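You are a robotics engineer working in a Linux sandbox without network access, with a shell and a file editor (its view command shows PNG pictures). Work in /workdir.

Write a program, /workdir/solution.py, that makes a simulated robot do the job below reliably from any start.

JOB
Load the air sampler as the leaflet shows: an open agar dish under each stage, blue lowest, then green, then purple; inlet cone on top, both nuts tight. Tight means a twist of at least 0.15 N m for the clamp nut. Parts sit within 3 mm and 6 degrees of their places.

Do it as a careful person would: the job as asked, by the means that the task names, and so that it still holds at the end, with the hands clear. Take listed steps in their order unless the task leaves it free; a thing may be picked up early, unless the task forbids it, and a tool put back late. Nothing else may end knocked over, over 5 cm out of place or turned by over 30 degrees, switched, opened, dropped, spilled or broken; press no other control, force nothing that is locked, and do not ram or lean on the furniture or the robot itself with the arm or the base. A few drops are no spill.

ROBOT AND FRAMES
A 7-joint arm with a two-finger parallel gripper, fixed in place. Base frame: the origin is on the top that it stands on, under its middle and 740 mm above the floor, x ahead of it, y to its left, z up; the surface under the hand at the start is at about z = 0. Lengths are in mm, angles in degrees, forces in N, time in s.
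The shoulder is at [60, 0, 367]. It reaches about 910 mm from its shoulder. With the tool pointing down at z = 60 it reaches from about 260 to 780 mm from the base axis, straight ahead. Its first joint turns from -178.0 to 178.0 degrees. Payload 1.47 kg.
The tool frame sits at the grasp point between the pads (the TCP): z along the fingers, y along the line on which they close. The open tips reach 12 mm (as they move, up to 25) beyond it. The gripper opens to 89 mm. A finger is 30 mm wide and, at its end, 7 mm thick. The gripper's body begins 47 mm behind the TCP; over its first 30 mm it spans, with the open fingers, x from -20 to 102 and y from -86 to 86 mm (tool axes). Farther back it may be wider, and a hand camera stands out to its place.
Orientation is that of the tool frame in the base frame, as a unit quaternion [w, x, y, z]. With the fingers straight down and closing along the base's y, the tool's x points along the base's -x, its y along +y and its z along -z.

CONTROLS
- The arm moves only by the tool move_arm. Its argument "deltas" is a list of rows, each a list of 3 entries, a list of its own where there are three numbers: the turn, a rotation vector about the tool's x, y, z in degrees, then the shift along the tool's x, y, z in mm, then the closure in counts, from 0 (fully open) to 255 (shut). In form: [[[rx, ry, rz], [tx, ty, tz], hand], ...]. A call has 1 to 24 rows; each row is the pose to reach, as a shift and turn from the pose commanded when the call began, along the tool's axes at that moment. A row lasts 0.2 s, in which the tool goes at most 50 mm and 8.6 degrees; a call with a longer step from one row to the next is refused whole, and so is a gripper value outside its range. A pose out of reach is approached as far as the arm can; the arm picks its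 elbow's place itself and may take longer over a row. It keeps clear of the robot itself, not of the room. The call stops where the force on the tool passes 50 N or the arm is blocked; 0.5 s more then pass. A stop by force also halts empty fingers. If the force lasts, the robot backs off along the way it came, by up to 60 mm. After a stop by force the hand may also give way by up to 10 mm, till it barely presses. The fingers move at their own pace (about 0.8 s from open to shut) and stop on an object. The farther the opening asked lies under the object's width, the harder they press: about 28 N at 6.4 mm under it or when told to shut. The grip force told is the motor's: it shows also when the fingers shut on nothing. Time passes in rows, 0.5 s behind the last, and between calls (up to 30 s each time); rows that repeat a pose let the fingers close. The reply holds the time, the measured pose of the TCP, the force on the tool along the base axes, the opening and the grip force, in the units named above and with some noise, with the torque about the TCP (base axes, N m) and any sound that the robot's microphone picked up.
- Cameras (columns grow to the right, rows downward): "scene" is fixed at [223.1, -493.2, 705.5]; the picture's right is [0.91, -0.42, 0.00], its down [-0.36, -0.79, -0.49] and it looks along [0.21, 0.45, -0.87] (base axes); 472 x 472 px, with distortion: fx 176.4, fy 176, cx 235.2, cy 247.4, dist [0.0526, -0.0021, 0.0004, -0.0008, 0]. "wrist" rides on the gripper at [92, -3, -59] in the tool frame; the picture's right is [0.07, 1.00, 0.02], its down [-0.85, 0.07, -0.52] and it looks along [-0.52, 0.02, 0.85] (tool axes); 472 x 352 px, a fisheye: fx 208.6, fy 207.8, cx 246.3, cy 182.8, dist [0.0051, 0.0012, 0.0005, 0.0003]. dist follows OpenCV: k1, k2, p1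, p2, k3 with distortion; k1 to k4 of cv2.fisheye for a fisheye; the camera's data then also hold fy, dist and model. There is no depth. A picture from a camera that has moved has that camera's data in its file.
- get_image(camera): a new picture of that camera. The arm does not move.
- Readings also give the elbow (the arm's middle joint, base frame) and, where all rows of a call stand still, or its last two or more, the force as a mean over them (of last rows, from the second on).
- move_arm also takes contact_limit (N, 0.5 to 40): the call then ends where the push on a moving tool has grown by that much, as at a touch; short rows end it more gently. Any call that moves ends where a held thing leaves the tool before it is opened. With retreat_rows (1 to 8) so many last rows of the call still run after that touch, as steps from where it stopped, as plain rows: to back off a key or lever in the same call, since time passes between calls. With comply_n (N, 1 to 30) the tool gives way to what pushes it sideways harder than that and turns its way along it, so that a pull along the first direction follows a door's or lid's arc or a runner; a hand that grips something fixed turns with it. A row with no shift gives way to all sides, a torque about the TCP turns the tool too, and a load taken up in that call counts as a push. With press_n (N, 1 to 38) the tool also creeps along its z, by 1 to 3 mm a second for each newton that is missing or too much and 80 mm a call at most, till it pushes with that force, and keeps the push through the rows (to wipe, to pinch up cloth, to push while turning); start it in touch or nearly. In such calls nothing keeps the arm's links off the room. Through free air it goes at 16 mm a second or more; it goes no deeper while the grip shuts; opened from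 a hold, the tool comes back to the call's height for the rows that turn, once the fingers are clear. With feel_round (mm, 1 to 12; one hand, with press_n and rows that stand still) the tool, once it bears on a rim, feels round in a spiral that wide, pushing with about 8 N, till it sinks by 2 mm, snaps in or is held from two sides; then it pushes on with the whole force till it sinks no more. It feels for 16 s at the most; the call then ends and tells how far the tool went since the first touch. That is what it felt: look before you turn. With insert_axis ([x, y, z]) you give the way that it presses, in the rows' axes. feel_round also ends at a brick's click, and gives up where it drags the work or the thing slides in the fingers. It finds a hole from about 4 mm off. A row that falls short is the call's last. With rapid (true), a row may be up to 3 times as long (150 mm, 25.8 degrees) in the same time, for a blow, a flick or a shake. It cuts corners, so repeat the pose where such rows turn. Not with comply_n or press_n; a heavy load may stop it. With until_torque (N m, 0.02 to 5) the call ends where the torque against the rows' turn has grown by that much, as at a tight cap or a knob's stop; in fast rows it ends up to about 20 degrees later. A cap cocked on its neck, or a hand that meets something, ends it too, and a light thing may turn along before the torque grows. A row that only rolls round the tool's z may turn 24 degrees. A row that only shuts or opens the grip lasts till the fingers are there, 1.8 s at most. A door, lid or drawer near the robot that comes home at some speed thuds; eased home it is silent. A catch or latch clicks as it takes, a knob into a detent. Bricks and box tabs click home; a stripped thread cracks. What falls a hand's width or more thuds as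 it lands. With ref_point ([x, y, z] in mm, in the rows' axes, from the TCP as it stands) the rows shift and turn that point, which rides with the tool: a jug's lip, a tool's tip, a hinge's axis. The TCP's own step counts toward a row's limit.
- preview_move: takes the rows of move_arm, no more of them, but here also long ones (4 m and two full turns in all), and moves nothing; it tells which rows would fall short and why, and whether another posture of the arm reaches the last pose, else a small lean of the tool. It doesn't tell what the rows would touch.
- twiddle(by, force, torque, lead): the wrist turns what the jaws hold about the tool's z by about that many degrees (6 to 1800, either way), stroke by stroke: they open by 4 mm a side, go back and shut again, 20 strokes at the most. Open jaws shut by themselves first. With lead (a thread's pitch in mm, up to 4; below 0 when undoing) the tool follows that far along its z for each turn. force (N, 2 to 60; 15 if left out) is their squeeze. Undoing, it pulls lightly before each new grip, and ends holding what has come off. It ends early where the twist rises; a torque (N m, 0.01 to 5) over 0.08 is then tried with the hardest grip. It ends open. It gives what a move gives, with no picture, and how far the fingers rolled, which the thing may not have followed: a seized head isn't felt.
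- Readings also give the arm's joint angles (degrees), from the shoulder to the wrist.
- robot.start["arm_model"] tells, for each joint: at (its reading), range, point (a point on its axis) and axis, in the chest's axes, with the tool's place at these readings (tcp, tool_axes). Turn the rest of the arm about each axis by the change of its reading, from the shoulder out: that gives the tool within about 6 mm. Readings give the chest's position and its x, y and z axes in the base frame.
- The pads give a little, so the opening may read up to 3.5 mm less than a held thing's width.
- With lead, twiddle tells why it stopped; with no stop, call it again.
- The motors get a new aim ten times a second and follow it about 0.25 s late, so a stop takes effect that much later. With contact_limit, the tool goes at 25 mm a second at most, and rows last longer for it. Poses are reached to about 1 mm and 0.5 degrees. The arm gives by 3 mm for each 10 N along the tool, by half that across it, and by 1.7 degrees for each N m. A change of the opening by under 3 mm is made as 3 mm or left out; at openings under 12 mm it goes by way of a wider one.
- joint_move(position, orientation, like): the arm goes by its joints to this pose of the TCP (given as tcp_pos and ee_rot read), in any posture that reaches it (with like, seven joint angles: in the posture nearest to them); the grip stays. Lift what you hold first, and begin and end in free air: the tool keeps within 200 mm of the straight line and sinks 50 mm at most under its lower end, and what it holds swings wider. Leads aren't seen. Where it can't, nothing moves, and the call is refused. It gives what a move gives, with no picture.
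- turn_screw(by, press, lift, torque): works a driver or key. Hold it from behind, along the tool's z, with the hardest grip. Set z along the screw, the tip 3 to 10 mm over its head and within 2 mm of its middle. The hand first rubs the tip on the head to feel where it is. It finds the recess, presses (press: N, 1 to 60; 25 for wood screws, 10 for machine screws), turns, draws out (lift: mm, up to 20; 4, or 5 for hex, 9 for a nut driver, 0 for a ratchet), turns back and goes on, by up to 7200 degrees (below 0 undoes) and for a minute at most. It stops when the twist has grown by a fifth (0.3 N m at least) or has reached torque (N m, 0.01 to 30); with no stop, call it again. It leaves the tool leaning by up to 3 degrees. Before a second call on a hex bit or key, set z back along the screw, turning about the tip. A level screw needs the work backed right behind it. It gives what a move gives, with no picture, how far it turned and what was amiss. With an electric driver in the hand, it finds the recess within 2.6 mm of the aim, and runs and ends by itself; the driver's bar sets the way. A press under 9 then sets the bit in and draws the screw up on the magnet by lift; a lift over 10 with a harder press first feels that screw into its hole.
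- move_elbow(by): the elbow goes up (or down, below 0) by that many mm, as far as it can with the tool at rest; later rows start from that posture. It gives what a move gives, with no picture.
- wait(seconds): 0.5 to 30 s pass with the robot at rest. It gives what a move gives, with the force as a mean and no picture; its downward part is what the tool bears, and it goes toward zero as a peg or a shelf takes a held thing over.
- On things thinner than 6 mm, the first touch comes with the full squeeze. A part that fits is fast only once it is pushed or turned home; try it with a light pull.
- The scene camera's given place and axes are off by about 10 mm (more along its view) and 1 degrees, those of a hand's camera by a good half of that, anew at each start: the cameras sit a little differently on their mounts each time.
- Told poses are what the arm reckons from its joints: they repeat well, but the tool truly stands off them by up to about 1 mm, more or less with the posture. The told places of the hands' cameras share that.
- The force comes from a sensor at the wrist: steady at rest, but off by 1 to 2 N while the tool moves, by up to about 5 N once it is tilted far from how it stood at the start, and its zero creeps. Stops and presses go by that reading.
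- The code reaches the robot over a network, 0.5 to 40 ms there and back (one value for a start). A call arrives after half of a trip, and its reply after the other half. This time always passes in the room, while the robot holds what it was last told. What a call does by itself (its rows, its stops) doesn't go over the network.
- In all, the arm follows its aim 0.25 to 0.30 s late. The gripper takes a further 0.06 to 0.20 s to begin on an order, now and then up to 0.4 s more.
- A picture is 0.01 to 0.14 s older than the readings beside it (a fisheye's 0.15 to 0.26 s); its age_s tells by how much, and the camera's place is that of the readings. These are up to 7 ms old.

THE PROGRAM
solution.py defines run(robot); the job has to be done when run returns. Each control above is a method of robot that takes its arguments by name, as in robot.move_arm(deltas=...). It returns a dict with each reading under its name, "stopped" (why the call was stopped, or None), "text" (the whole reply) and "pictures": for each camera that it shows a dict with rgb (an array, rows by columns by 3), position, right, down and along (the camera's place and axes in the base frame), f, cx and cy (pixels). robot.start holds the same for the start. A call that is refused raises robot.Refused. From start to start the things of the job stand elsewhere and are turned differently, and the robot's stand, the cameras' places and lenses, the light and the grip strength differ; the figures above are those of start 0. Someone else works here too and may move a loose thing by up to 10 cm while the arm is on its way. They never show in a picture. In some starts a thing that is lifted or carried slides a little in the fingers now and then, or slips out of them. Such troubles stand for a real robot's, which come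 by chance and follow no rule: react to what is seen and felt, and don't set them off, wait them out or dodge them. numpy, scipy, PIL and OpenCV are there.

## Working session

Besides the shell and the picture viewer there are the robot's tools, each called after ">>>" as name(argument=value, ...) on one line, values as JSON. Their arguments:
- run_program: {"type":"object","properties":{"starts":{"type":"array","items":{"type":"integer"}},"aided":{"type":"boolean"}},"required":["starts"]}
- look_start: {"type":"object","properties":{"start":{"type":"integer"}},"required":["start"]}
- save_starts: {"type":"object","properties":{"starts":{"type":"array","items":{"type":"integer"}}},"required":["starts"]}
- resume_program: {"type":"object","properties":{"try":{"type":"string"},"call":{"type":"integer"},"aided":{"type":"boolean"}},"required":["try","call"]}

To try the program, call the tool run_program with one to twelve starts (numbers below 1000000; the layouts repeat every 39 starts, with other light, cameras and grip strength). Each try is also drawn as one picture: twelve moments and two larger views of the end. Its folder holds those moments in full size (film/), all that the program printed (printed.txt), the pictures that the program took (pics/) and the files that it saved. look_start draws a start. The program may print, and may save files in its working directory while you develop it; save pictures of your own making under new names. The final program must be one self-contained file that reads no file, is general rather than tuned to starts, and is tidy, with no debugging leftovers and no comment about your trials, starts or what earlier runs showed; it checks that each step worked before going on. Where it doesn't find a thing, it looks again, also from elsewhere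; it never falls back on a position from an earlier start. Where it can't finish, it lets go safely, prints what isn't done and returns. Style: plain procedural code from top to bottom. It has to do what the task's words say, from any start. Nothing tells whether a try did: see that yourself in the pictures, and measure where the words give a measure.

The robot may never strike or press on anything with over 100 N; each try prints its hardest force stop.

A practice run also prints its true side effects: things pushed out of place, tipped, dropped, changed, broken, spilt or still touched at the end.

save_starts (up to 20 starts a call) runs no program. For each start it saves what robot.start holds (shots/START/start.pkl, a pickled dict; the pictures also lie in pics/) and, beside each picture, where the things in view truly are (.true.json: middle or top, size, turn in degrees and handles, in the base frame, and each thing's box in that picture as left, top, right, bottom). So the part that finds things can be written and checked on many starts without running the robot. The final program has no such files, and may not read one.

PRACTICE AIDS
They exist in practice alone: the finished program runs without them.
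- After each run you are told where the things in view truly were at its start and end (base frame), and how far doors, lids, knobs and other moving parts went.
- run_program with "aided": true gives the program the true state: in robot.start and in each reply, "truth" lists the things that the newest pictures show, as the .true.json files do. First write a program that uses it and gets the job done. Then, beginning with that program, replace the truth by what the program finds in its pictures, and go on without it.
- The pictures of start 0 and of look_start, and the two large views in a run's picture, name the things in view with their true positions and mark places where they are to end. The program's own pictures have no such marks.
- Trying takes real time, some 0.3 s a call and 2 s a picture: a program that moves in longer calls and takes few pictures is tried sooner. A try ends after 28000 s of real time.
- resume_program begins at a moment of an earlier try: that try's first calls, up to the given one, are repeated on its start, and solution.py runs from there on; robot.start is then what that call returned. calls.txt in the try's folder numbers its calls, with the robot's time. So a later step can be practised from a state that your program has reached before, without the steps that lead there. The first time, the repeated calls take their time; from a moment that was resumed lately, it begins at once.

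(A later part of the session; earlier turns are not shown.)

```bash
cd /workdir && cat src/00_head.py src/10_geometry.py src/20_motion.py
```

```text
"""Load the air sampler: a dish under each of three stages, the inlet cone on top, both nuts tight.

Lengths are in mm and angles in degrees. A pose is a 4 x 4 matrix in the base frame. A part's own frame
sits under its middle, with x along its ears (for the pump, along the line of its rods).
"""
import re

import cv2
import numpy as np
from scipy.sparse.csgraph import shortest_path
from scipy.spatial.transform import Rotation

# The arm: its shoulder, the mast beside it, its links, and the joint ranges that are used.
SHOULDER = np.array([60.0, 0.0, 367.0])
MAST = (-100, 175)
UPPER_ARM = np.array([52.5, 0.0, 293.0])
FOREARM = np.array([-77.5, 0.0, 342.5])
HAND = np.array([-76.0, 0.0, 246.8])
JOINT_LOW = np.array([-171, -112, -70, 1, -75, -60, -171])
JOINT_HIGH = np.array([171, 114, 70, 176, 75, 174, 171])

# The forearm as balls, counted from the wrist: x, y, z, radius.
FOREARM_BALLS = np.array([(0, y, z, 48) for y in (-32, 0, 32) for z in (0, -55, -110)] + [(0, 0, -170, 55), (0, 0, -230, 60)])

# The gripper by its opening: the closure in counts, and how far the finger tips stand beyond the TCP.
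OPENINGS = [0, 25.8, 36.7, 49, 58.8, 68, 88.7]
COUNTS = [255, 180, 150, 115, 85, 60, 0]
TIPS = [24.1, 24.9, 24.4, 23, 21.2, 19.2, 12]
WIDE_OPEN = OPENINGS[-1]

# Bodies as upright blocks with round corners: x, y, bottom, top, half length, half width, corner radius.
BLOCKS = {
    "dish": [(0, 0, 0, 13, 0, 0, 25)],
    "stage": [(0, 0, 0, 24, 0, 0, 30), (0, 0, 7, 17, 50, 0, 9.8)],
    "cone": [(0, 0, 0, 10, 0, 0, 30), (0, 0, 0, 17, 0, 0, 21), (0, 0, 0, 10, 50, 0, 9.8), (0, 0, 0, 50, 0, 0, 12.5)],
    "nut": [(0, 0, 5, 16.7, 0, 0, 13.5), (0, 0, 0, 5, 0, 0, 7.8)],
    "pump": [(0, 0, 0, 46, 75, 60, 0), (0, 0, 0, 62, 0, 0, 30), (50, 0, 0, 156, 0, 0, 3), (-50, 0, 0, 156, 0, 0, 3)],
    "leaflet": [(100, 0, 0, 11 * k, 100 - 6.2 * k + 6, 212, 0) for k in range(1, 26)] + [(400, 0, 0, 1500, 200, 2000, 0)],
    "robot": [(0, 42, 67, 100, 140, 174, 0), (0, 0, -20, 67, 0, 0, 116), (60, 0, 100, 430, 0, 0, 66),
              (*MAST, 100, 1200, 0, 0, 45)],
}
STAND = {"kind": "robot", "pose": np.eye(4)}

# How a part is held: its width, the height of the finger tips above its foot, the height of the wall above them.
GRIPS = {"dish": (50, 5.5, 7.5), "stage": (60, 5, 19), "cone": (25, 28, 22), "nut": (27, 8, 9)}
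SHAPES = {"blue": "stage", "green": "stage", "purple": "stage"}
EARED = ("stage", "cone")

# The tilts at which a part may lie after a fall, and from how far beyond one of them and from what height it settles back.
RESTS = {"dish": ([0, 180], 71, 20), "stage": ([0, 180], 70, 0), "cone": ([0], 15, 0), "nut": ([0, 45, 90, 180], 15, 0)}
MIDDLE = np.array([0, 0, 10])

# The patch that marks a thing: its height, radii that lie on it, radii that lie beside it. Without a hue it is dark.
MARKS = {"stage": (18, (28,), (14, 42)), "dish": (6, (8, 18), (31,)), "nut": (12, (8,), (21,)), "cone": (50, (5,), (14,))}
HUES = {"dish": -30, "purple": 57, "blue": 125, "green": 183}

# The middle and half extent of the area that is searched, and what stands there: how many, and the least score of a find.
TABLE = (340, 50), (580, 780)
STOCK = {"pump": (1, 0.25), "leaflet": (1, 0.3), "blue": (1, 0.45), "green": (1, 0.45), "purple": (1, 0.45),
         "cone": (1, 0.55), "dish": (3, 0.8), "nut": (2, 0.55)}

# The parts in the order of loading: the place along the pump's x, the height at which each meets the rods
# or its seat's rim, and the height at which it comes to rest. From there a nut is screwed down onto the cone.
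STACK = [("dish", 0, 62, 58), ("blue", 0, 149, 62), ("dish", 0, 86, 82), ("green", 0, 149, 86), ("dish", 0, 110, 106),
         ("purple", 0, 149, 110), ("cone", 0, 156, 134), ("nut", 50, 156, 150), ("nut", -50, 156, 150)]
THREAD = 6
OVER_RODS = 176
PUMP_TOP = 46

# The twists in N m that a nut has to withstand, and that it is pulled to in the end.
TIGHT = 0.22
LAST_PULL = 0.3

# What is known at present: of the robot (readings, calibration, the part in the hand), and of each thing found.
rig = {}
things = []


# ---------------------------------------------------------------- geometry

def turn(axis, degrees):
    """Rotation matrices about x, y or z, one for each angle given."""
    a = np.radians(np.asarray(degrees, float))
    i, j, k = {"x": (1, 2, 0), "y": (2, 0, 1), "z": (0, 1, 2)}[axis]
    m = np.zeros(a.shape + (3, 3))
    m[..., i, i] = m[..., j, j] = np.cos(a)
    m[..., j, i], m[..., i, j], m[..., k, k] = np.sin(a), -np.sin(a), 1
    return m


def wrap(degrees):
    return (degrees + 180) % 360 - 180


def length(vectors):
    return np.linalg.norm(vectors, axis=-1)


def heading(vector):
    return np.degrees(np.arctan2(vector[1], vector[0]))


def frame(position=(0, 0, 0), rotation=np.eye(3)):
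    pose = np.eye(4)
    pose[:3, :3], pose[:3, 3] = rotation, position
    return pose


def upright(x, y, z, yaw=0):
    return frame((x, y, z), turn("z", yaw))


def on_table(pose):
    return upright(*pose[:2, 3], rig["table"], heading(pose[:3, 0]))


def level_of(pose):
    """The height over the table of what a loose part lies on: the table itself, or the pump's top."""
    return PUMP_TOP * (pose[2, 3] - rig["table"] > PUMP_TOP - 8)


def nudge(change):
    """The pose given by a shift and a rotation vector."""
    return frame(change[:3], cv2.Rodrigues(np.radians(change[3:6]))[0])


def change_of(pose):
    """The shift and the rotation vector that give a pose."""
    return np.r_[pose[:3, 3], Rotation.from_matrix(pose[:3, :3]).as_rotvec(degrees=True)]


def moved(pose, shift):
    return frame(shift) @ pose


def placed(pose, points):
    return points @ pose[:3, :3].T + pose[:3, 3]


def apart(pose, other):
    return length((pose - other)[:2, 3])


def lean(pose):
    return np.degrees(np.arccos(np.clip(pose[2, 2], -1, 1)))


def tool_down(yaw, pitch=0):
    """Fingers down with the camera looking along yaw; pitch swings the fingers that way."""
    return turn("z", yaw) @ turn("y", 180 - pitch)


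def over_table(bearing, radius, height, roll=0, pitch=0):
    """A tool pose in polar terms round the first joint, with the camera on the outer side at roll 0."""
    x, y, _ = SHOULDER + turn("z", bearing)[:, 0] * radius
    return frame((x, y, height), tool_down(bearing + 180 - roll, pitch))


def shape(thing):
    return SHAPES.get(thing["kind"], thing["kind"])


# ---------------------------------------------------------------- the arm's postures and clearances

def link_axes(joints):
    """The axes of the base and of each link for joint angles (one set or many)."""
    axes = [np.eye(3)]
    for i, axis in enumerate("zyzyzyz"):
        axes.append(axes[-1] @ turn(axis, joints[..., i] + 180 * (i == 6)))
    return axes


def arm_at(joints):
    """Elbow, wrist, TCP and tool axes for joint angles."""
    axes = link_axes(joints)
    elbow = SHOULDER + axes[3] @ UPPER_ARM
    wrist = elbow + axes[4] @ FOREARM
    return elbow, wrist, wrist + axes[6] @ HAND, axes[7]


def joint_solutions(tool, q7):
    """The four sets of joint angles that reach a tool pose for each angle of the last joint; NaN where there are none."""
    hand = tool[:3, :3] @ turn("z", 180 - q7)
    span = np.einsum("nij,ni->nj", hand, tool[:3, 3] - hand @ HAND - SHOULDER)
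    a, b = length(UPPER_ARM), length(FOREARM)
    found = []
    with np.errstate(invalid="ignore"):
        bend = np.arccos((length(span) ** 2 - a * a - b * b) / (2 * a * b))
        q4 = np.degrees(bend + np.arccos(UPPER_ARM @ FOREARM / (a * b)))
        flat = turn("y", -q4) @ UPPER_ARM + FOREARM
        side = np.arcsin(-span[:, 1] / flat[:, 0])
        for q5 in (side, np.pi - side):
            q6 = np.degrees(np.arctan2(flat[:, 0] * np.cos(q5), flat[:, 2]) - np.arctan2(span[:, 0], span[:, 2]))
            m = hand @ turn("y", -q6) @ turn("z", -np.degrees(q5)) @ turn("y", -q4)
            for s in (1, -1):
                q1, q3 = np.arctan2(s * m[:, 1, 2], s * m[:, 0, 2]), np.arctan2(s * m[:, 2, 1], -s * m[:, 2, 0])
                q2 = s * np.arccos(m[:, 2, 2])
                found.append(wrap(np.column_stack([*np.degrees([q1, q2, q3]), q4, np.degrees(q5), q6, q7])))
    return np.array(found)


def postures(tool):
    """Joint angles that reach a tool pose, the most natural first; sampled more finely where the shoulder swings fast."""
    q7 = np.arange(-170.0, 171.0, 2)
    coarse = joint_solutions(tool, q7)
    fast = (np.abs(wrap(np.diff(coarse[..., 2]))) > 15).any(0)
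    fine = joint_solutions(tool, np.add.outer(q7[:-1][fast], np.arange(0.1, 2, 0.1)).ravel())
    q = np.hstack([coarse, fine]).reshape(-1, 7)
    q = q[((q > JOINT_LOW) & (q < JOINT_HIGH)).all(1)]
    return q[np.argsort(awkwardness(q))]


def awkwardness(joints):
    """How far a posture is from one with the elbow up and off the mast, the wrist straight and no joint near its end."""
    near_limit = np.maximum(0, 20 - np.minimum(joints - JOINT_LOW, JOINT_HIGH - joints)).sum(-1)
    near_mast = np.maximum(0, 130 - length(arm_at(joints)[0][..., :2] - MAST))
    return np.abs(joints) @ (0, 0, 1, 0, 0.6, 0, 0.1) + near_limit + 2 * near_mast


def finger_tip(opening):
    return np.interp(opening, OPENINGS, TIPS)


def hand_balls(opening):
    """The hand with its camera as balls in the tool frame: x, y, z, radius."""
    tip, y = finger_tip(opening), opening / 2
    ky, kz = (np.interp(opening, [0, 26, 59, 89], knuckle) for knuckle in ([42, 54, 68, 76], [-50, -53, -62, -74]))
    side = [(x, y + 3.5, tip - z, 4.5) for x in (-11.5, 0, 11.5) for z in (4, 11)]
    side += [(x, y + 6.5, tip - z, 8) for x in (-9, 0, 9) for z in (21, 33)]
    side += [(-5, y + 7, tip - 45, 13), (5, y + 7, tip - 45, 13)]
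    side += [(0, (y + 9 + ky) / 2, (tip - 45 + kz) / 2, 13), (0, ky, kz, 12)]
    side += [(0, 34, -66, 24), (0, 11, -66, 24), (0, 24, -100, 33), (0, 12, -140, 41)]
    middle = [(0, 0, z, 42) for z in (-180, -215, -250)]
    middle += [(-45, 0, -97, 22), (-45, 0, -118, 22), (92, 0, -88, 27), (60, 0, -112, 11)]
    return np.vstack([side, np.array(side) * [1, -1, 1, 1], middle])


def blocks(bodies):
    """The blocks of some things, as arrays of poses and sizes."""
    rows = [(body["pose"] @ upright(x, y, (low + high) / 2), (a, b, (high - low) / 2, r))
            for body in bodies for x, y, low, high, a, b, r in BLOCKS[shape(body)]]
    return np.array([pose for pose, _ in rows]), np.array([size for _, size in rows])


def obstacles(*left_out):
    """The blocks of the robot's stand and of all known things but those left out and the one in the hand."""
    others = [t for t in things if not any(t is other for other in (*left_out, rig["held"]))]
    return blocks([STAND] + others)


def gaps(points, radii, solid):
    """For each ball, its distance from the nearest block."""
    poses, sizes = solid
    axes, centres = poses[:, :3, :3], poses[:, :3, 3]
    local = np.einsum("...i,nij->...nj", points, axes) - np.einsum("ni,nij->nj", centres, axes)
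    beyond = np.abs(local) - sizes[:, :3]
    sideways = length(np.maximum(beyond[..., :2], 0)) + np.minimum(beyond[..., :2].max(-1), 0) - sizes[:, 3]
    outside = np.hypot(np.maximum(sideways, 0), np.maximum(beyond[..., 2], 0))
    return (outside + np.minimum(np.maximum(sideways, beyond[..., 2]), 0)).min(-1) - radii


def sweep_gap(tools, balls, solid):
    """The least clearance of balls that ride with the tool along straight lines between poses of one orientation."""
    ends = np.array([tool[:3, 3] for tool in tools])
    path = np.vstack([ends[:1]] + [np.linspace(a, b, 2 + int(length(b - a) / 12))[1:] for a, b in zip(ends, ends[1:])])
    return gaps(path[:, None] + balls[:, :3] @ tools[0][:3, :3].T, balls[:, 3], solid).min()


def part_balls(thing, in_hand):
    """A held part as points on its rims, in the tool frame."""
    c, s = turn("z", np.arange(0, 360, 30))[:, :2, 0].T
    rims = [np.column_stack([r * c + a * np.sign(c), r * s, 0 * c + z])
            for _, _, low, high, a, _, r in BLOCKS[shape(thing)] for z in (low, high)]
    points = placed(in_hand, np.vstack(rims))
    return np.column_stack([points, np.zeros(len(points))])


def arm_gaps(joints, balls, solid):
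    """For each posture, the least clearance of hand, load and forearm from the things and the table.

    The forearm may come nearer to the robot's own column, which the arm keeps clear of by itself.
    """
    _, wrist, tcp, axes = arm_at(joints)
    forearm = wrist[:, None] + FOREARM_BALLS[:, :3] @ link_axes(joints)[5].transpose(0, 2, 1)
    points = np.hstack([tcp[:, None] + balls[:, :3] @ axes.transpose(0, 2, 1), forearm])
    by_column = length((forearm - SHOULDER)[..., :2]) < 140
    radii = np.hstack([np.tile(balls[:, 3], (len(joints), 1)), FOREARM_BALLS[:, 3] - 18 * by_column])
    return np.minimum(gaps(points, radii, solid), points[..., 2] - radii - rig["table"]).min(1)


def waypoints(start, goal):
    """Postures worth passing through between two others: lifted, drawn in, or part of the way round."""
    ends = []
    for joints in (start, goal):
        _, _, tcp, axes = arm_at(joints)
        bearing = heading(tcp - SHOULDER)
        ends.append([bearing, length((tcp - SHOULDER)[:2]), tcp[2], np.clip(wrap(bearing - heading(axes[:, 0])), -160, 160)])
    tools = [moved(frame(*arm_at(joints)[2:]), (0, 0, up)) for joints in (start, goal) for up in (60, 140)]
    for bearing, radius, _, roll in np.linspace(*ends, 5):
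        tools += [over_table(bearing, r, z, roll) for r in (np.clip(radius, 290, 600), 290) for z in (140, 260, 360)]
    return [found[0] for found in map(postures, tools) if len(found)]


def plan_route(start, goal, balls, barred):
    """The shortest clear chain of postures from start to goal that uses no barred hop, or None."""
    solid = obstacles()
    nodes = np.array([start, goal] + waypoints(start, goal))
    room = arm_gaps(nodes, balls, solid)
    keep = (room > 35) | (np.arange(len(nodes)) < 2)
    nodes, room = nodes[keep], room[keep]
    tcp = arm_at(nodes)[2]
    swing = np.abs(nodes[:, None] - nodes).max(-1)
    cost = 80 + length(tcp[:, None] - tcp) + swing
    for a, b in barred:
        cost[np.ix_(np.abs(nodes - a).max(1) < 8, np.abs(nodes - b).max(1) < 8)] = np.inf
    while True:
        total, before = shortest_path(cost, indices=0, return_predecessors=True)
        if np.isinf(total[1]):
            return None
        route = [1]
        while route[0]:
            route.insert(0, before[route[0]])
        for i, j in zip(route, route[1:]):
            way = np.linspace(nodes[i], nodes[j], 3 + int(swing[i, j] / 2.5))
            gone, left = length(arm_at(way)[2] - tcp[[i, j], None])
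            needed = np.minimum(room[i] + 0.1 * gone, room[j] + 0.1 * left) - 3
            if (arm_gaps(way, balls, solid) < np.clip(needed, np.minimum(room[i] + gone - 3, 0), 28)).any():
                cost[i, j] = np.inf
                break
        else:
            return nodes[route]


def lowest(pose, balls):
    """The height of the lowest point of some balls, with a margin for the corners that they stand for."""
    return (placed(pose, balls[:, :3])[:, 2] - 1.2 * balls[:, 3]).min()


def grasp_pose(thing, yaw, pitch):
    """The tool pose that takes a part by its round wall, as near the middle of the finger tips as the table allows.

    Fingers that come across the part's axis reach a little past it.
    """
    width, low, wall = GRIPS[shape(thing)]
    axes, axis = tool_down(yaw, pitch), thing["pose"][:3, 2]
    bite = placed(thing["pose"], np.array([0, 0, low + (0.4 * wall - 2) * bool(pitch or lean(thing["pose"]) > 30)]))
    bite += width / 10 * (axes[:, 2] - axis * (axis @ axes[:, 2]))
    aside = max(0, 15 - (bite[2] - rig["table"] - 3) / np.sin(np.radians(abs(pitch)))) * np.sign(pitch) if pitch else 0
    return frame(bite, axes) @ frame((-aside, 0, -finger_tip(width)))


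def stance(thing, in_hand):
    """The most upright pose over the origin in which the hand can leave a part so that it settles."""
    rests, margin, height = RESTS[shape(thing)]
    hand, part, poses = hand_balls(GRIPS[shape(thing)][0]), part_balls(thing, in_hand), []
    for pitch in range(-62, 63):
        tool = frame(rotation=tool_down(0, pitch))
        raised = max(lowest(tool, part) - lowest(tool, hand) - 1, 0)
        pose = moved(tool @ in_hand, -np.r_[(tool @ in_hand)[:2, 3], lowest(tool, part) - raised - 5 * bool(raised)])
        settled = min((rest for rest in rests if -3 < lean(pose) - rest < margin), default=360)
        poses.append((max(raised - height, 0), settled, raised, lean(pose), pitch, pose))
    return min(poses)[-1]


def can_be_righted(thing, pose):
    """Whether a part that lay upside down in this pose could be taken from the side, to be turned over."""
    lying = {**thing, "pose": pose}
    tools = (grasp_pose(lying, heading(pose[:3, 0]) + twist, -60) for twist in (-10, 10, 170, 190))
    ways = [approach(lying, tool, obstacles()) for tool in tools]
    return all(ways[:2]) or all(ways[2:])


def best_descent(hover, tool, balls, solid):
    """The posture at a hover pose from which the arm goes down most easily, and how hard that is; None if it cannot."""
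    low, high = postures(tool), postures(hover)[:24]
    if not len(low) or not len(high):
        return None
    low = low[np.abs(high[:, None] - low).max(-1).argmin(1)]
    room = np.minimum(arm_gaps(high, balls, solid), arm_gaps(low, balls[:0], solid) / 2)
    strain = np.abs(high - low).max(1) + awkwardness(low) + awkwardness(high) + 20 * np.maximum(0, 8 - room)
    best = np.where(room > 0, strain, np.inf).argmin()
    return {"joints": high[best], "cost": strain[best] / 2, "hover": hover, "tool": tool} if room[best] > 0 else None


def approach(thing, tool, around):
    """How to take a part at a tool pose: the poses, the opening to come with and a way out; None if there is no room."""
    width = GRIPS[shape(thing)][0]
    hover = tool @ frame((0, 0, -75))
    openings = [o for o in (width + 16, width + 9) if sweep_gap([tool], hand_balls(o), blocks([thing])) > 1.5]
    if not openings or lowest(tool, hand_balls(width)) < rig["table"] + 1:
        return None
    room, opening = max((min(sweep_gap([hover, tool], hand_balls(o), around), 16), o) for o in openings)
    way = best_descent(hover, tool, hand_balls(opening), around) if room >= 1.5 else None
    if not way:
        return None
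    load = np.vstack([hand_balls(width), part_balls(thing, np.linalg.inv(tool) @ thing["pose"])])
    back = -90 * tool[:3, 2] * (1, 1, 0) / max(length(tool[:2, 2]), 0.1)
    back_then_up = [moved(tool, shift) for shift in ((0, 0, 12), back + (0, 0, 12), back + (0, 0, 75))]
    needed = min(room, 4, sweep_gap([tool], load, around)) - 2.5
    for out in [moved(tool, (0, 0, 75))], [hover], back_then_up:
        if sweep_gap([tool] + out, load, around) > needed and len(postures(out[-1])):
            return {**way, "cost": way["cost"] + 300 / (room + 1), "opening": opening, "exit": out}
    return None


def grasps(thing):
    """The ways to take a part, the best first: those that lead straight to its seat, else those that stand it up best."""
    around, toppled, found = obstacles(thing), lean(thing["pose"]) > 5, []
    for pitch in (0, 20, -20, 35, -35, -50, -60):
        for twist in range(-180, 180, 10):
            askew = abs(wrap(2 * twist)) / 2 * (shape(thing) == "stage")
            if askew > 50 or pitch and any(way["cost"] < 150 for way in found):
                continue
            tool = grasp_pose(thing, heading(thing["pose"][:3, 0]) + twist, pitch)
            way = abs(tool[:3, 1] @ thing["pose"][:3, 2]) < 0.1 and approach(thing, tool, around)
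            if way:
                way["direct"] = not (pitch or toppled or askew > 20)
                way["cost"] += 2 * askew + (150 + abs(pitch)) * bool(pitch) + 150 * (askew > 20)
                way["cost"] += toppled and 12 * lean(stance(thing, np.linalg.inv(tool) @ thing["pose"]))
                found.append(way)
    return sorted(found, key=lambda way: way["cost"])


# ---------------------------------------------------------------- moving

def call(control, **arguments):
    """Use one of the robot's controls and keep its readings; a held part goes along, unless the grip has lost it."""
    rig["reading"] = getattr(rig["robot"], control)(**arguments)
    thing = rig["held"]
    if thing:
        thing["pose"] = tool_now() @ rig["in hand"]
        if rig["reading"]["grasp_force"] < 5:
            rig["held"] = None
            thing.update(pose=on_table(thing["pose"]), astray=True)
    return rig["reading"]


def tool_now():
    w, x, y, z = rig["reading"]["ee_rot"]
    return frame(rig["reading"]["tcp_pos"], Rotation.from_quat([x, y, z, w]).as_matrix())


def joints_now():
    return np.array(rig["reading"]["joint angles"], float)


def row(spin=(0, 0, 0), shift=(0, 0, 0)):
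    return [[float(v) for v in spin], [float(v) for v in shift], int(round(np.interp(rig["opening"], OPENINGS, COUNTS)))]


def way_to(tool):
    """The turn and the shift, in the tool's axes, that lead to a pose."""
    change = change_of(np.linalg.inv(tool_now()) @ tool)
    return change[3:], change[:3]


def glide(tool, step=25, **guards):
    """Go straight to a pose in rows of the given length; tell whether nothing stopped the arm."""
    while True:
        spin, shift = way_to(tool)
        count = int(max(length(shift) / step, length(spin) / 6)) + 1
        rows = [row(spin * k / count, shift * k / count) for k in range(1, count + 1)]
        if call("move_arm", deltas=rows[:24], **guards)["stopped"]:
            return False
        if count <= 24:
            return True


def set_jaws(opening):
    """Drive the jaws to an opening with the arm at rest, and give the opening reached."""
    rig["opening"] = opening
    return call("move_arm", deltas=[row()] * 3)["opening"]


def in_reach(tools):
    """Whether the arm can pass straight through these poses from where it is."""
    return "fall short" not in rig["robot"].preview_move(deltas=[row(*way_to(tool)) for tool in tools])["text"]


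def hop(joints):
    """Go to a posture along the joints' straight line, by the joints or else by the tool's path; tell whether it went."""
    parts = 1 + int(np.abs(joints - joints_now())[:6].max() / 70)
    line = np.linspace(joints_now(), joints, parts + 1)
    for before, like in zip(line, line[1:]):
        steps = np.linspace(before, like, 2 + int(np.abs(like - before).max() / 20))
        tools = [frame(*arm_at(step)[2:]) for step in steps[1:]]
        try:
            went = not call("joint_move", position=tools[-1][:3, 3].tolist(), like=like.tolist(),
                            orientation=np.roll(Rotation.from_matrix(tools[-1][:3, :3]).as_quat(), 1).tolist())["stopped"]
        except rig["robot"].Refused:
            went = in_reach(tools) and all(glide(tool, contact_limit=15) for tool in tools)
        if not went:
            return False
    return True


def travel(goal):
    """Go to a posture by a route that clears everything known, from higher up if need be; tell whether the arm got there."""
    barred = []
    for _ in range(5):
        balls = hand_balls(rig["reading"]["opening"])
        if rig["held"]:
            balls = np.vstack([balls, part_balls(rig["held"], rig["in hand"])])
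        route = plan_route(joints_now(), goal, balls, barred)
        if route is None:
            here, above = tool_now(), moved(tool_now(), (0, 0, 70))
            clear = sweep_gap([here, above], balls, obstacles()) > min(sweep_gap([here], balls, obstacles()), 12) - 2
            if clear and above[2, 3] < 350 and glide(above, contact_limit=10):
                continue
            return False
        for a, b in zip(route, route[1:]):
            if not hop(b):
                barred.append((a, b))
                break
        else:
            return True
    return False
```

```bash
cd /workdir && cat src/30_camera.py src/40_vision.py
```

```text
# ---------------------------------------------------------------- the wrist camera

def look():
    """Let the arm come to rest and take a picture."""
    call("wait", seconds=0.5)
    return make_view(rig["robot"].get_image(camera="wrist")["pictures"]["wrist"], tool_now(), rig["reading"]["opening"])


def make_view(picture, tool, opening):
    """A picture balanced to a grey table, with its camera's data."""
    axes = Rotation.from_matrix(np.column_stack([picture["right"], picture["down"], picture["along"]])).as_matrix()
    view = {"told": frame(picture["position"], axes), "tool": tool, "opening": opening, "lens": list(picture["dist"][:4]),
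            "focus": np.array([picture["f"], picture["fy"]]), "middle": np.array([picture["cx"], picture["cy"]])}
    rgb = np.asarray(picture["rgb"], np.float32)
    lit = (cv2.blur(rgb.max(2), (5, 5)) > 14).astype(np.uint8)
    inside = cv2.fillConvexPoly(0 * lit, cv2.convexHull(cv2.findNonZero(lit)), 1)
    view["inside"] = cv2.erode(inside, np.ones((7, 7)), borderValue=0).astype(np.float32)
    view["rgb"] = cv2.GaussianBlur(rgb / np.median(rgb[beside_hand(view) > 0], axis=0), (0, 0), 0.7)
    view["edges"] = edge_field(view["rgb"])
    return view


def beside_hand(view):
    """A mask of the pixels that the hand does not cover."""
    mask = view["inside"].copy()
    for ball in hand_balls(view["opening"]):
        centre = placed(view["tool"], ball[:3])
        if ball[2] > -100 and abs(ball[0]) < 30:
            size = 4 + 1.15 * view["focus"][0] * ball[3] / length(centre - view["told"][:3, 3])
            cv2.circle(mask, pixels(view, centre).astype(int).tolist(), int(size), 0, -1)
    return mask


def camera(view):
    """Where the camera truly was: its told pose, set right by the calibration of its mount."""
    return view["told"] @ rig["mount"]


def pixels(view, points):
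    local = placed(np.linalg.inv(camera(view)), points)
    off_axis = np.hypot(local[..., 0], local[..., 1]) + 1e-9
    angle = np.arctan2(off_axis, local[..., 2])
    radius = angle * np.polyval(view["lens"][::-1] + [1], angle * angle)
    return local[..., :2] * (radius / off_axis)[..., None] * view["focus"] + view["middle"]


def sample(image, where, how=cv2.INTER_LINEAR):
    return cv2.remap(image, where.astype(np.float32), None, how)


# ---------------------------------------------------------------- outlines, and finding and fitting them

def ring(radius, z, x=0, first=0, last=360):
    """Points along a level arc, each with its tangent."""
    count = max(10, int(radius * (last - first) / 170))
    axes = turn("z", first + (last - first) * (np.arange(count) + 0.5) / count)
    return np.hstack([axes[:, :, 0] * radius + (x, 0, z), axes[:, :, 1]])


def bar(a, b, count):
    """Points along a straight edge, each with its tangent."""
    along = np.subtract(b, a)
    return np.array([[*(a + along * (k + 0.5) / count), *(along / length(along))] for k in range(count)])


def outline(name, eye=None):
    """The edges of a shape in its own frame as they show from the eye; without one, those that show from all round."""
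    edges, posts = [], []
    side = 0 if eye is None else heading(eye)
    near, far = (0, side - 88, side + 88), (0, side + 92, side + 268)
    if name in EARED:
        low, high = (7, 17) if name == "stage" else (0, 10)
        for s in (1, -1):
            edges += [ring(3.3, high if eye is None or eye[2] > low else low, 50 * s)]
            edges += [ring(9.75, z, 50 * s, -10 - 90 * s, 190 - 90 * s) for z in (low, high)]
            edges += [bar((31 * s, y, z), (45 * s, y, z), 5) for y in (8.8, -8.8) for z in (low, high)]
    if name == "stage":
        rim, sieve = (24, 24) if eye is None else (24, 20.4) if eye[2] > 12 else (0, 17)
        edges += [ring(30, 24), ring(30, 0), ring(26.1, rim, *near), ring(26.1, sieve, *far)]
        posts = [(0, 30, 1, 23)]
    elif name == "cone":
        edges += [ring(12.5, 50), ring(9.1, 50) if eye is None or eye[2] > 25 else ring(26.1, 0), ring(30, 10), ring(30, 0)]
        posts = [(0, 12.5, 26, 49)]
    elif name == "nut":
        edges = [ring(13.5, 16.7), ring(2.8, 16.7), ring(13.4, 5), ring(7.7, 0), ring(2.8, 0)]
        posts = [(0, 13.5, 5, 17), (0, 7.8, -1, 5)]
    elif name == "dish" and eye is None:
        edges = [ring(22.8, 10)]
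    elif name == "dish":
        # The borders of the agar, which shows through the wall and the base too; each runs with the red on its left.
        rise, back = float(eye[2] / length(eye)), (1, 1, 1, -1, -1, -1)
        edges = [ring(24.1, 6.1, *far), ring(22.6, 13, *near)] * (rise > 0.2) + [ring(24.8, 6.1, *near) * back] * (rise < 0.55)
        edges += [ring(24.8, 0.9, *near) if rise > 0 else ring(24.8, 0.9, *far) * back]
    elif name == "pump":
        edges, posts = [ring(30, 62), ring(26.2, 62)], [(50, 3, 66, 155), (-50, 3, 66, 155)]
        for s in (1, -1):
            edges += [bar((-70, 59.2 * s, 45.7), (70, 59.2 * s, 45.7), 24)]
            edges += [bar((74.3 * s, -55, 45.7), (74.3 * s, 55, 45.7), 20)]
    elif name == "leaflet":
        return np.vstack([bar((0, -210, 3), (0, 210, 3), 16)] + [bar((0, y, 3), (100, y, 179), 8) for y in (210, -210)])
    elif name == "fingers":
        for y in (44.6, -44):
            edges += [bar((15.2, y, 10), (-14.1, y, 10), 10), bar((-14.1, y, 8), (-14.1, y, -16), 8),
                      bar((15.2, 1.02 * y, 10), (15.2, 1.14 * y, 10), 4)]
        return np.vstack(edges)
    if eye is None:
        return np.vstack([edge for edge in edges if edge[0, 2] >= 10])
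    for x, radius, low, high in posts:
        away = np.subtract(eye, (x, 0, 0))[:2]
        if length(away) > 1.2 * radius:
            sides = heading(away) + np.degrees(np.arccos(radius / length(away))) * np.array([1, -1])
            edges += [bar(p + (x, 0, low), p + (x, 0, high), (high - low) // 3) for p in turn("z", sides)[:, :, 0] * radius]
    return np.vstack(edges)


def in_sight(view, points, solid, heights=(1, 2, 4, *range(7, 170, 6))):
    """Whether the lines from points up to the camera pass all blocks."""
    sight = camera(view)[:3, 3] - points
    shares = np.minimum(np.array(heights) / np.maximum(sight[..., 2:], 30), 0.9)
    return gaps(points[..., None, :] + sight[..., None, :] * shares[..., None], 0, solid).min(-1) > -0.1


def past_hand(view, points):
    """Whether the lines from the camera to points pass the hand."""
    balls, eye = hand_balls(view["opening"]), camera(view)[:3, 3]
    centres, sight = placed(view["tool"], balls[:, :3]) - eye, points - eye
    shares = np.clip(sight @ centres.T / length(sight)[:, None] ** 2, 0.2, 1)
    return (length(centres - sight[:, None] * shares[..., None]) > balls[:, 3]).all(1)


def edge_field(rgb):
    """For each pixel the direction of its edge, as a doubled angle, of a length between 0 (none) and 1 (clear)."""
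    shade = np.log(rgb + 0.15)
    gx, gy = cv2.Scharr(shade, -1, 1, 0, scale=1 / 32), cv2.Scharr(shade, -1, 0, 1, scale=1 / 32)
    xx, yy, xy = (cv2.transform(product, np.full((1, 3), 1 / 3)) for product in (gx * gx, gy * gy, gx * gy))
    return np.stack([xx - yy, 2 * xy]) / (xx + yy + 0.03 ** 2)


def mark_field(rgb, kind, cell):
    """For each pixel, how well it agrees with a thing's mark: its hue, or darker than what lies round it."""
    red, green, blue = cv2.split(np.log(rgb + 0.08))
    if kind in HUES:
        strength, hue = cv2.cartToPolar(red - green, blue - (red + green) / 2, angleInDegrees=True)
        return np.clip(strength / 0.25 - 0.4, 0, 1) * np.clip(3 - np.abs(wrap(hue - HUES[kind])) / 11, 0, 1)
    size = int(21 / cell) * 2 + 1
    return np.clip((cv2.morphologyEx(green, cv2.MORPH_CLOSE, np.ones((size, size))) - green - 0.1) / 0.7, 0, 1.4)


def seen_from_above(views, weights, grid, height, feature):
    """The weighted mean over the views of a feature of their pictures, each laid onto a level plane."""
    points = np.dstack([grid, np.full(grid.shape[:2], rig["table"] + height)])
    return sum(feature(sample(view["rgb"], pixels(view, points))) * weight for view, weight in zip(views, weights))


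def view_weights(views, grid, height, solid):
    """How much each view has to say on each cell of a level grid; the shares add up to nearly 1 where it is well seen."""
    points = np.dstack([grid, np.full(grid.shape[:2], rig["table"] + height)])[1::3, 1::3]
    weights = []
    for view in views:
        sight = camera(view)[:3, 3] - points
        sharpness = (400 * np.maximum(sight[..., 2], 0) / length(sight) ** 2) ** 2
        weight = sharpness * sample(beside_hand(view), pixels(view, points)) * in_sight(view, points, solid, (25, 55, 85))
        weights.append(cv2.resize(weight.astype(np.float32), grid.shape[1::-1]))
    return np.array(weights) / (sum(weights) + 0.04)


def table_grid(centre, half, cell):
    """Cells round a point, a multiple of three of them each way."""
    steps = [cell * np.arange(-3 * (h // (3 * cell)), 3 * (h // (3 * cell))) for h in np.broadcast_to(half, 2)]
    return np.dstack(np.meshgrid(centre[0] + steps[0], centre[1] + steps[1]))


def gather(fields, offsets, factors):
    """The sum of the fields, each taken at the offsets (in cells) and times its factor there."""
    offsets = np.round(offsets).astype(int)
    edge = np.abs(offsets).max()
    rows, columns = fields[0].shape
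    total = np.zeros((rows, columns), np.float32)
    for field, column in zip(fields, factors):
        field = np.pad(field, edge)
        for (x, y), factor in zip(offsets + edge, column):
            cv2.scaleAdd(field[y:y + rows, x:x + columns], float(factor), total, total)
    return total


def search(kind, views, centre, half, others, count=1, level=0):
    """The likeliest places of a kind of thing, with scores: round a point, at a level over the table, clear of others."""
    name = SHAPES.get(kind, kind)
    cell = 4 if kind == "leaflet" else 2 if np.max(half) < 250 else 3
    grid = table_grid(centre, half, cell)
    edges = outline(name) + (0, 0, level, 0, 0, 0)
    solid = blocks([STAND] + [t for t in others if t["kind"] == "pump"])
    weights = view_weights(views, grid, edges[:, 2].mean(), solid)
    views, weights = [v for v, w in zip(views, weights) if w.max() > 0.1], [w for w in weights if w.max() > 0.1]
    if not views:
        return []
    layers = [(edges[edges[:, 2] == z], seen_from_above(views, weights, grid, z, edge_field)) for z in np.unique(edges[:, 2])]
    yaws = {"stage": range(0, 180, 6), "cone": range(0, 180, 6), "pump": range(0, 180, 3),
            "leaflet": np.arange(-100, 100, 1.5)}
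    best, best_yaw = np.full(grid.shape[:2], -1, np.float32), np.zeros(grid.shape[:2])
    for yaw in yaws.get(name, [0]):
        score = 0
        for layer, field in layers:
            doubled = 2 * np.radians(heading(layer[:, 3:].T) + yaw + 90)
            offsets = layer[:, :2] @ turn("z", -yaw)[:2, :2] / cell
            score += gather(field, offsets, np.array([np.cos(doubled), np.sin(doubled)]) / len(edges))
        best_yaw[score > best] = yaw
        best = np.maximum(best, score)
    if name in MARKS:
        height, on, beside = MARKS[name]
        field = seen_from_above(views, weights, grid, level + height, lambda rgb: mark_field(rgb, kind, cell))
        rings = (np.vstack([ring(r, 0)[:, :2] for r in radii]) / cell for radii in (on, beside))
        mean_on, mean_beside = (gather([field], spots, [np.ones(len(spots)) / len(spots)]) for spots in rings)
        mark = mean_on - mean_beside
        best = (best + mark / 2) * np.clip(mark / 0.15, 0, 1)
    found, taken = [], blocks([STAND] + others)
    for _ in range(80):
        peak = np.unravel_index(best.argmax(), best.shape)
        thing = {"kind": kind, "pose": upright(*grid[peak], rig["table"] + level, best_yaw[peak]), "score": best[peak]}
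        best[length(grid - grid[peak]) < 12] = -1
        above, below = gaps(thing["pose"][:3, 3] + [(0, 0, 9), (0, 0, -2)], 0, taken)
        if above > 8 and (below < 0 or not level):
            found.append(thing)
            if len(found) == count:
                break
    return found


def edge_misses(view, pose, edges, reach, red_inside):
    """Look across each edge for its likeness in the picture: the miss in pixels, its rate with the pose, and a weight."""
    steps = np.vstack([np.zeros(3), np.eye(3)])[:, None] * 0.1
    spots = pixels(view, placed(pose, edges[:, :3] + steps))
    rates = (spots[1:] - spots[0]).transpose(1, 2, 0) / 0.1
    across = np.einsum("nij,nj->ni", rates, edges[:, 3:])[:, ::-1] * (1, -1)
    across /= length(across)[:, None] + 1e-9
    offsets = np.arange(-reach - 0.75, reach + 0.8, 0.25)
    profile = sample(view["rgb"], spots[0][:, None] + across[:, None] * offsets[:, None], cv2.INTER_LANCZOS4)
    redness, offsets = np.maximum(profile @ (1, -0.5, -0.5), 0), offsets[3:-3]
    slope = np.maximum(redness[:, 4:] - redness[:, :-4], 0) if red_inside else length(profile[:, 4:] - profile[:, :-4])
    crest = (slope[:, 1:-1] >= slope[:, :-2]) & (slope[:, 1:-1] > slope[:, 2:])
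    peak = (crest * slope[:, 1:-1] * np.exp(-(offsets / reach) ** 2)).argmax(1)
    each = np.arange(len(edges))
    before, top, after = (slope[each, peak + k] for k in range(3))
    misses = offsets[peak] + 0.125 * np.clip((after - before) / (2 * top - before - after + 1e-9), -1, 1)
    between = (spots[0] + across * misses[:, None])[:, None] - spots[0]
    nearer = np.abs((between * across).sum(2)) < np.abs(misses)[:, None] - 0.4 * reach
    rivals = nearer & (length(between) < 3) & (np.abs(across @ across.T) > 0.9)
    contrast = (crest[each, peak] & ~rivals.any(1)) * top / (profile.mean((1, 2)) + 0.3)
    push = np.einsum("ni,nij->nj", across, rates)
    return misses, np.hstack([push, np.radians(np.cross(edges[:, :3], push))]), contrast ** 2 / (contrast ** 2 + 0.06 ** 2)


def visible_edges(view, thing):
    """The edges of a thing that a view shows, past itself, the other things and the hand."""
    edges = outline(shape(thing), placed(np.linalg.inv(thing["pose"]), camera(view)[:3, 3]))
    points = placed(thing["pose"], edges[:, :3])
    shown = sample(view["inside"] if thing is rig["held"] else beside_hand(view), pixels(view, points)[None])[0] > 0.9
    shown &= in_sight(view, points, blocks([thing])) | (gaps(points, 0, blocks([thing])) < -0.8)
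    near = [t for t in things if t is not thing and t["kind"] != "leaflet" and apart(t["pose"], thing["pose"]) < 220]
    return edges[shown][in_sight(view, points[shown], blocks([STAND] + near)) & past_hand(view, points[shown])]


def likeness(thing, view):
    """How well the picture's edges follow the outline of a thing and border its hue, from about 0 (not at all) to 1."""
    return float(likenesses(thing, view, np.zeros((1, 3)))[0])


def likenesses(thing, view, shifts):
    """The likeness of a thing after each of some small shifts."""
    edges, centre = visible_edges(view, thing), thing["pose"][:3, 3]
    if len(edges) < 8:
        return np.zeros(len(shifts))
    spots = pixels(view, placed(thing["pose"], edges[:, :3]))
    across = np.radians(heading((pixels(view, placed(thing["pose"], edges[:, :3] + edges[:, 3:] / 10)) - spots).T) + 90)
    spots = spots + (pixels(view, centre + shifts) - pixels(view, centre))[:, None]
    agreement = sample(view["edges"][0], spots) @ np.cos(2 * across) + sample(view["edges"][1], spots) @ np.sin(2 * across)
    if thing["kind"] in HUES:
        sides = [sample(view["rgb"], spots + k * np.column_stack([np.cos(across), np.sin(across)])) for k in (-2, 0, 2)]
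        agreement *= np.minimum(8 * np.any([mark_field(side, thing["kind"], 1) > 0.1 for side in sides], 0).mean(1), 1)
    return agreement / (len(edges) + 4)


def twist_map(pose):
    """Turns a small shift and turn given in one frame into the same in another, in which the first has this pose."""
    axes, lever = pose[:3, :3], np.radians(np.cross(pose[:3, 3], pose[:3, :3].T).T)
    return np.block([[axes, lever], [np.zeros((3, 3)), axes]])


def fit(bodies, views, spread=(9, 9, 0.05, 0.01, 0.01, 9), reaches=(5, 4, 3, 2, 2, 1.5, 1.5, 1.5),
        pivot=np.eye(4), calibrate=False):
    """Shift and turn things till their outlines lie on the pictures' edges.

    The spread tells how far they may be off along and about the axes of the pivot, a pose in their own frames.
    With calibrate, the camera's mount and the table's height are set right along with them.
    """
    sightings = [(i, j, visible_edges(view, thing)) for i, thing in enumerate(bodies) for j, view in enumerate(views)
                 if apart(view["told"], thing["pose"]) < 150 + view["told"][2, 3]]
    sightings = [sighting for sighting in sightings if len(sighting[2]) > 8]
    sigma = np.r_[np.array([5, 5, 8, 0.6, 0.6, 0.6, 10]) * (1 if calibrate else 1e-4), np.tile(spread, len(bodies)),
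                  np.tile([0.3, 0.3, 0.3, 0.05, 0.05, 0.05], len(views)) * (1 if len(views) > 1 else 1e-3)]
    total = np.zeros(len(sigma))
    for reach in reaches:
        normal, pull = np.diag(sigma ** -2.0), -total / sigma ** 2
        for i, j, edges in sightings + [(None, j, outline("fingers")) for j in range(len(views)) if calibrate]:
            pose = views[j]["tool"] if i is None else bodies[i]["pose"]
            by_camera = -twist_map(np.linalg.inv(pose) @ camera(views[j]))
            share = np.zeros((6, len(sigma)))
            share[:, :6] = by_camera
            if i is not None:
                sway = slice(7 + 6 * (len(bodies) + j), 13 + 6 * (len(bodies) + j))
                share[:3, 6], share[:, 7 + 6 * i:13 + 6 * i], share[:, sway] = pose[2, :3], twist_map(pivot), by_camera
                pose = pose @ nudge(by_camera @ total[sway])
            misses, rates, weights = edge_misses(views[j], pose, edges, reach, i is not None and bodies[i]["kind"] == "dish")
            rates, weights = rates @ share, 2 * weights / (1 + (3 * misses / reach) ** 2)
            normal += rates.T @ (rates * weights[:, None])
            pull += rates.T @ (misses * weights)
        step = np.linalg.solve(normal, pull)
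        total += step
        for i, thing in enumerate(bodies):
            thing["pose"] = thing["pose"] @ pivot @ nudge(step[7 + 6 * i:]) @ np.linalg.inv(pivot)
        if calibrate:
            rig["mount"], rig["table"] = rig["mount"] @ nudge(step), rig["table"] + step[6]
            for thing in things:
                thing["pose"] = moved(thing["pose"], (0, 0, step[6]))


def calibrate_on_fingers(views):
    """Find how the camera sits on its mount from the open fingers, which stand dark in every picture."""
    view, shade = views[0], np.mean([view["rgb"].mean(2) for view in views], axis=0)
    edge = outline("fingers")[:, :3]
    inward = np.column_stack([0 * edge[:, 0], 2 * np.sign(edge[:, 1]), -2 * (edge[:, 0] > 15)])
    shifts = np.mgrid[-15:16:1.5, -15:16:1.5, -27:28:3].reshape(3, -1).T
    outer, inner = (sample(shade, pixels(view, placed(view["tool"], edge + side) - shifts[:, None] @ camera(view)[:3, :3].T))
                    for side in (-inward, inward))
    rig["mount"] = rig["mount"] @ frame(shifts[np.log((outer + 0.1) / (inner + 0.1)).mean(1).argmax()])
    fit([], views, calibrate=True)
```

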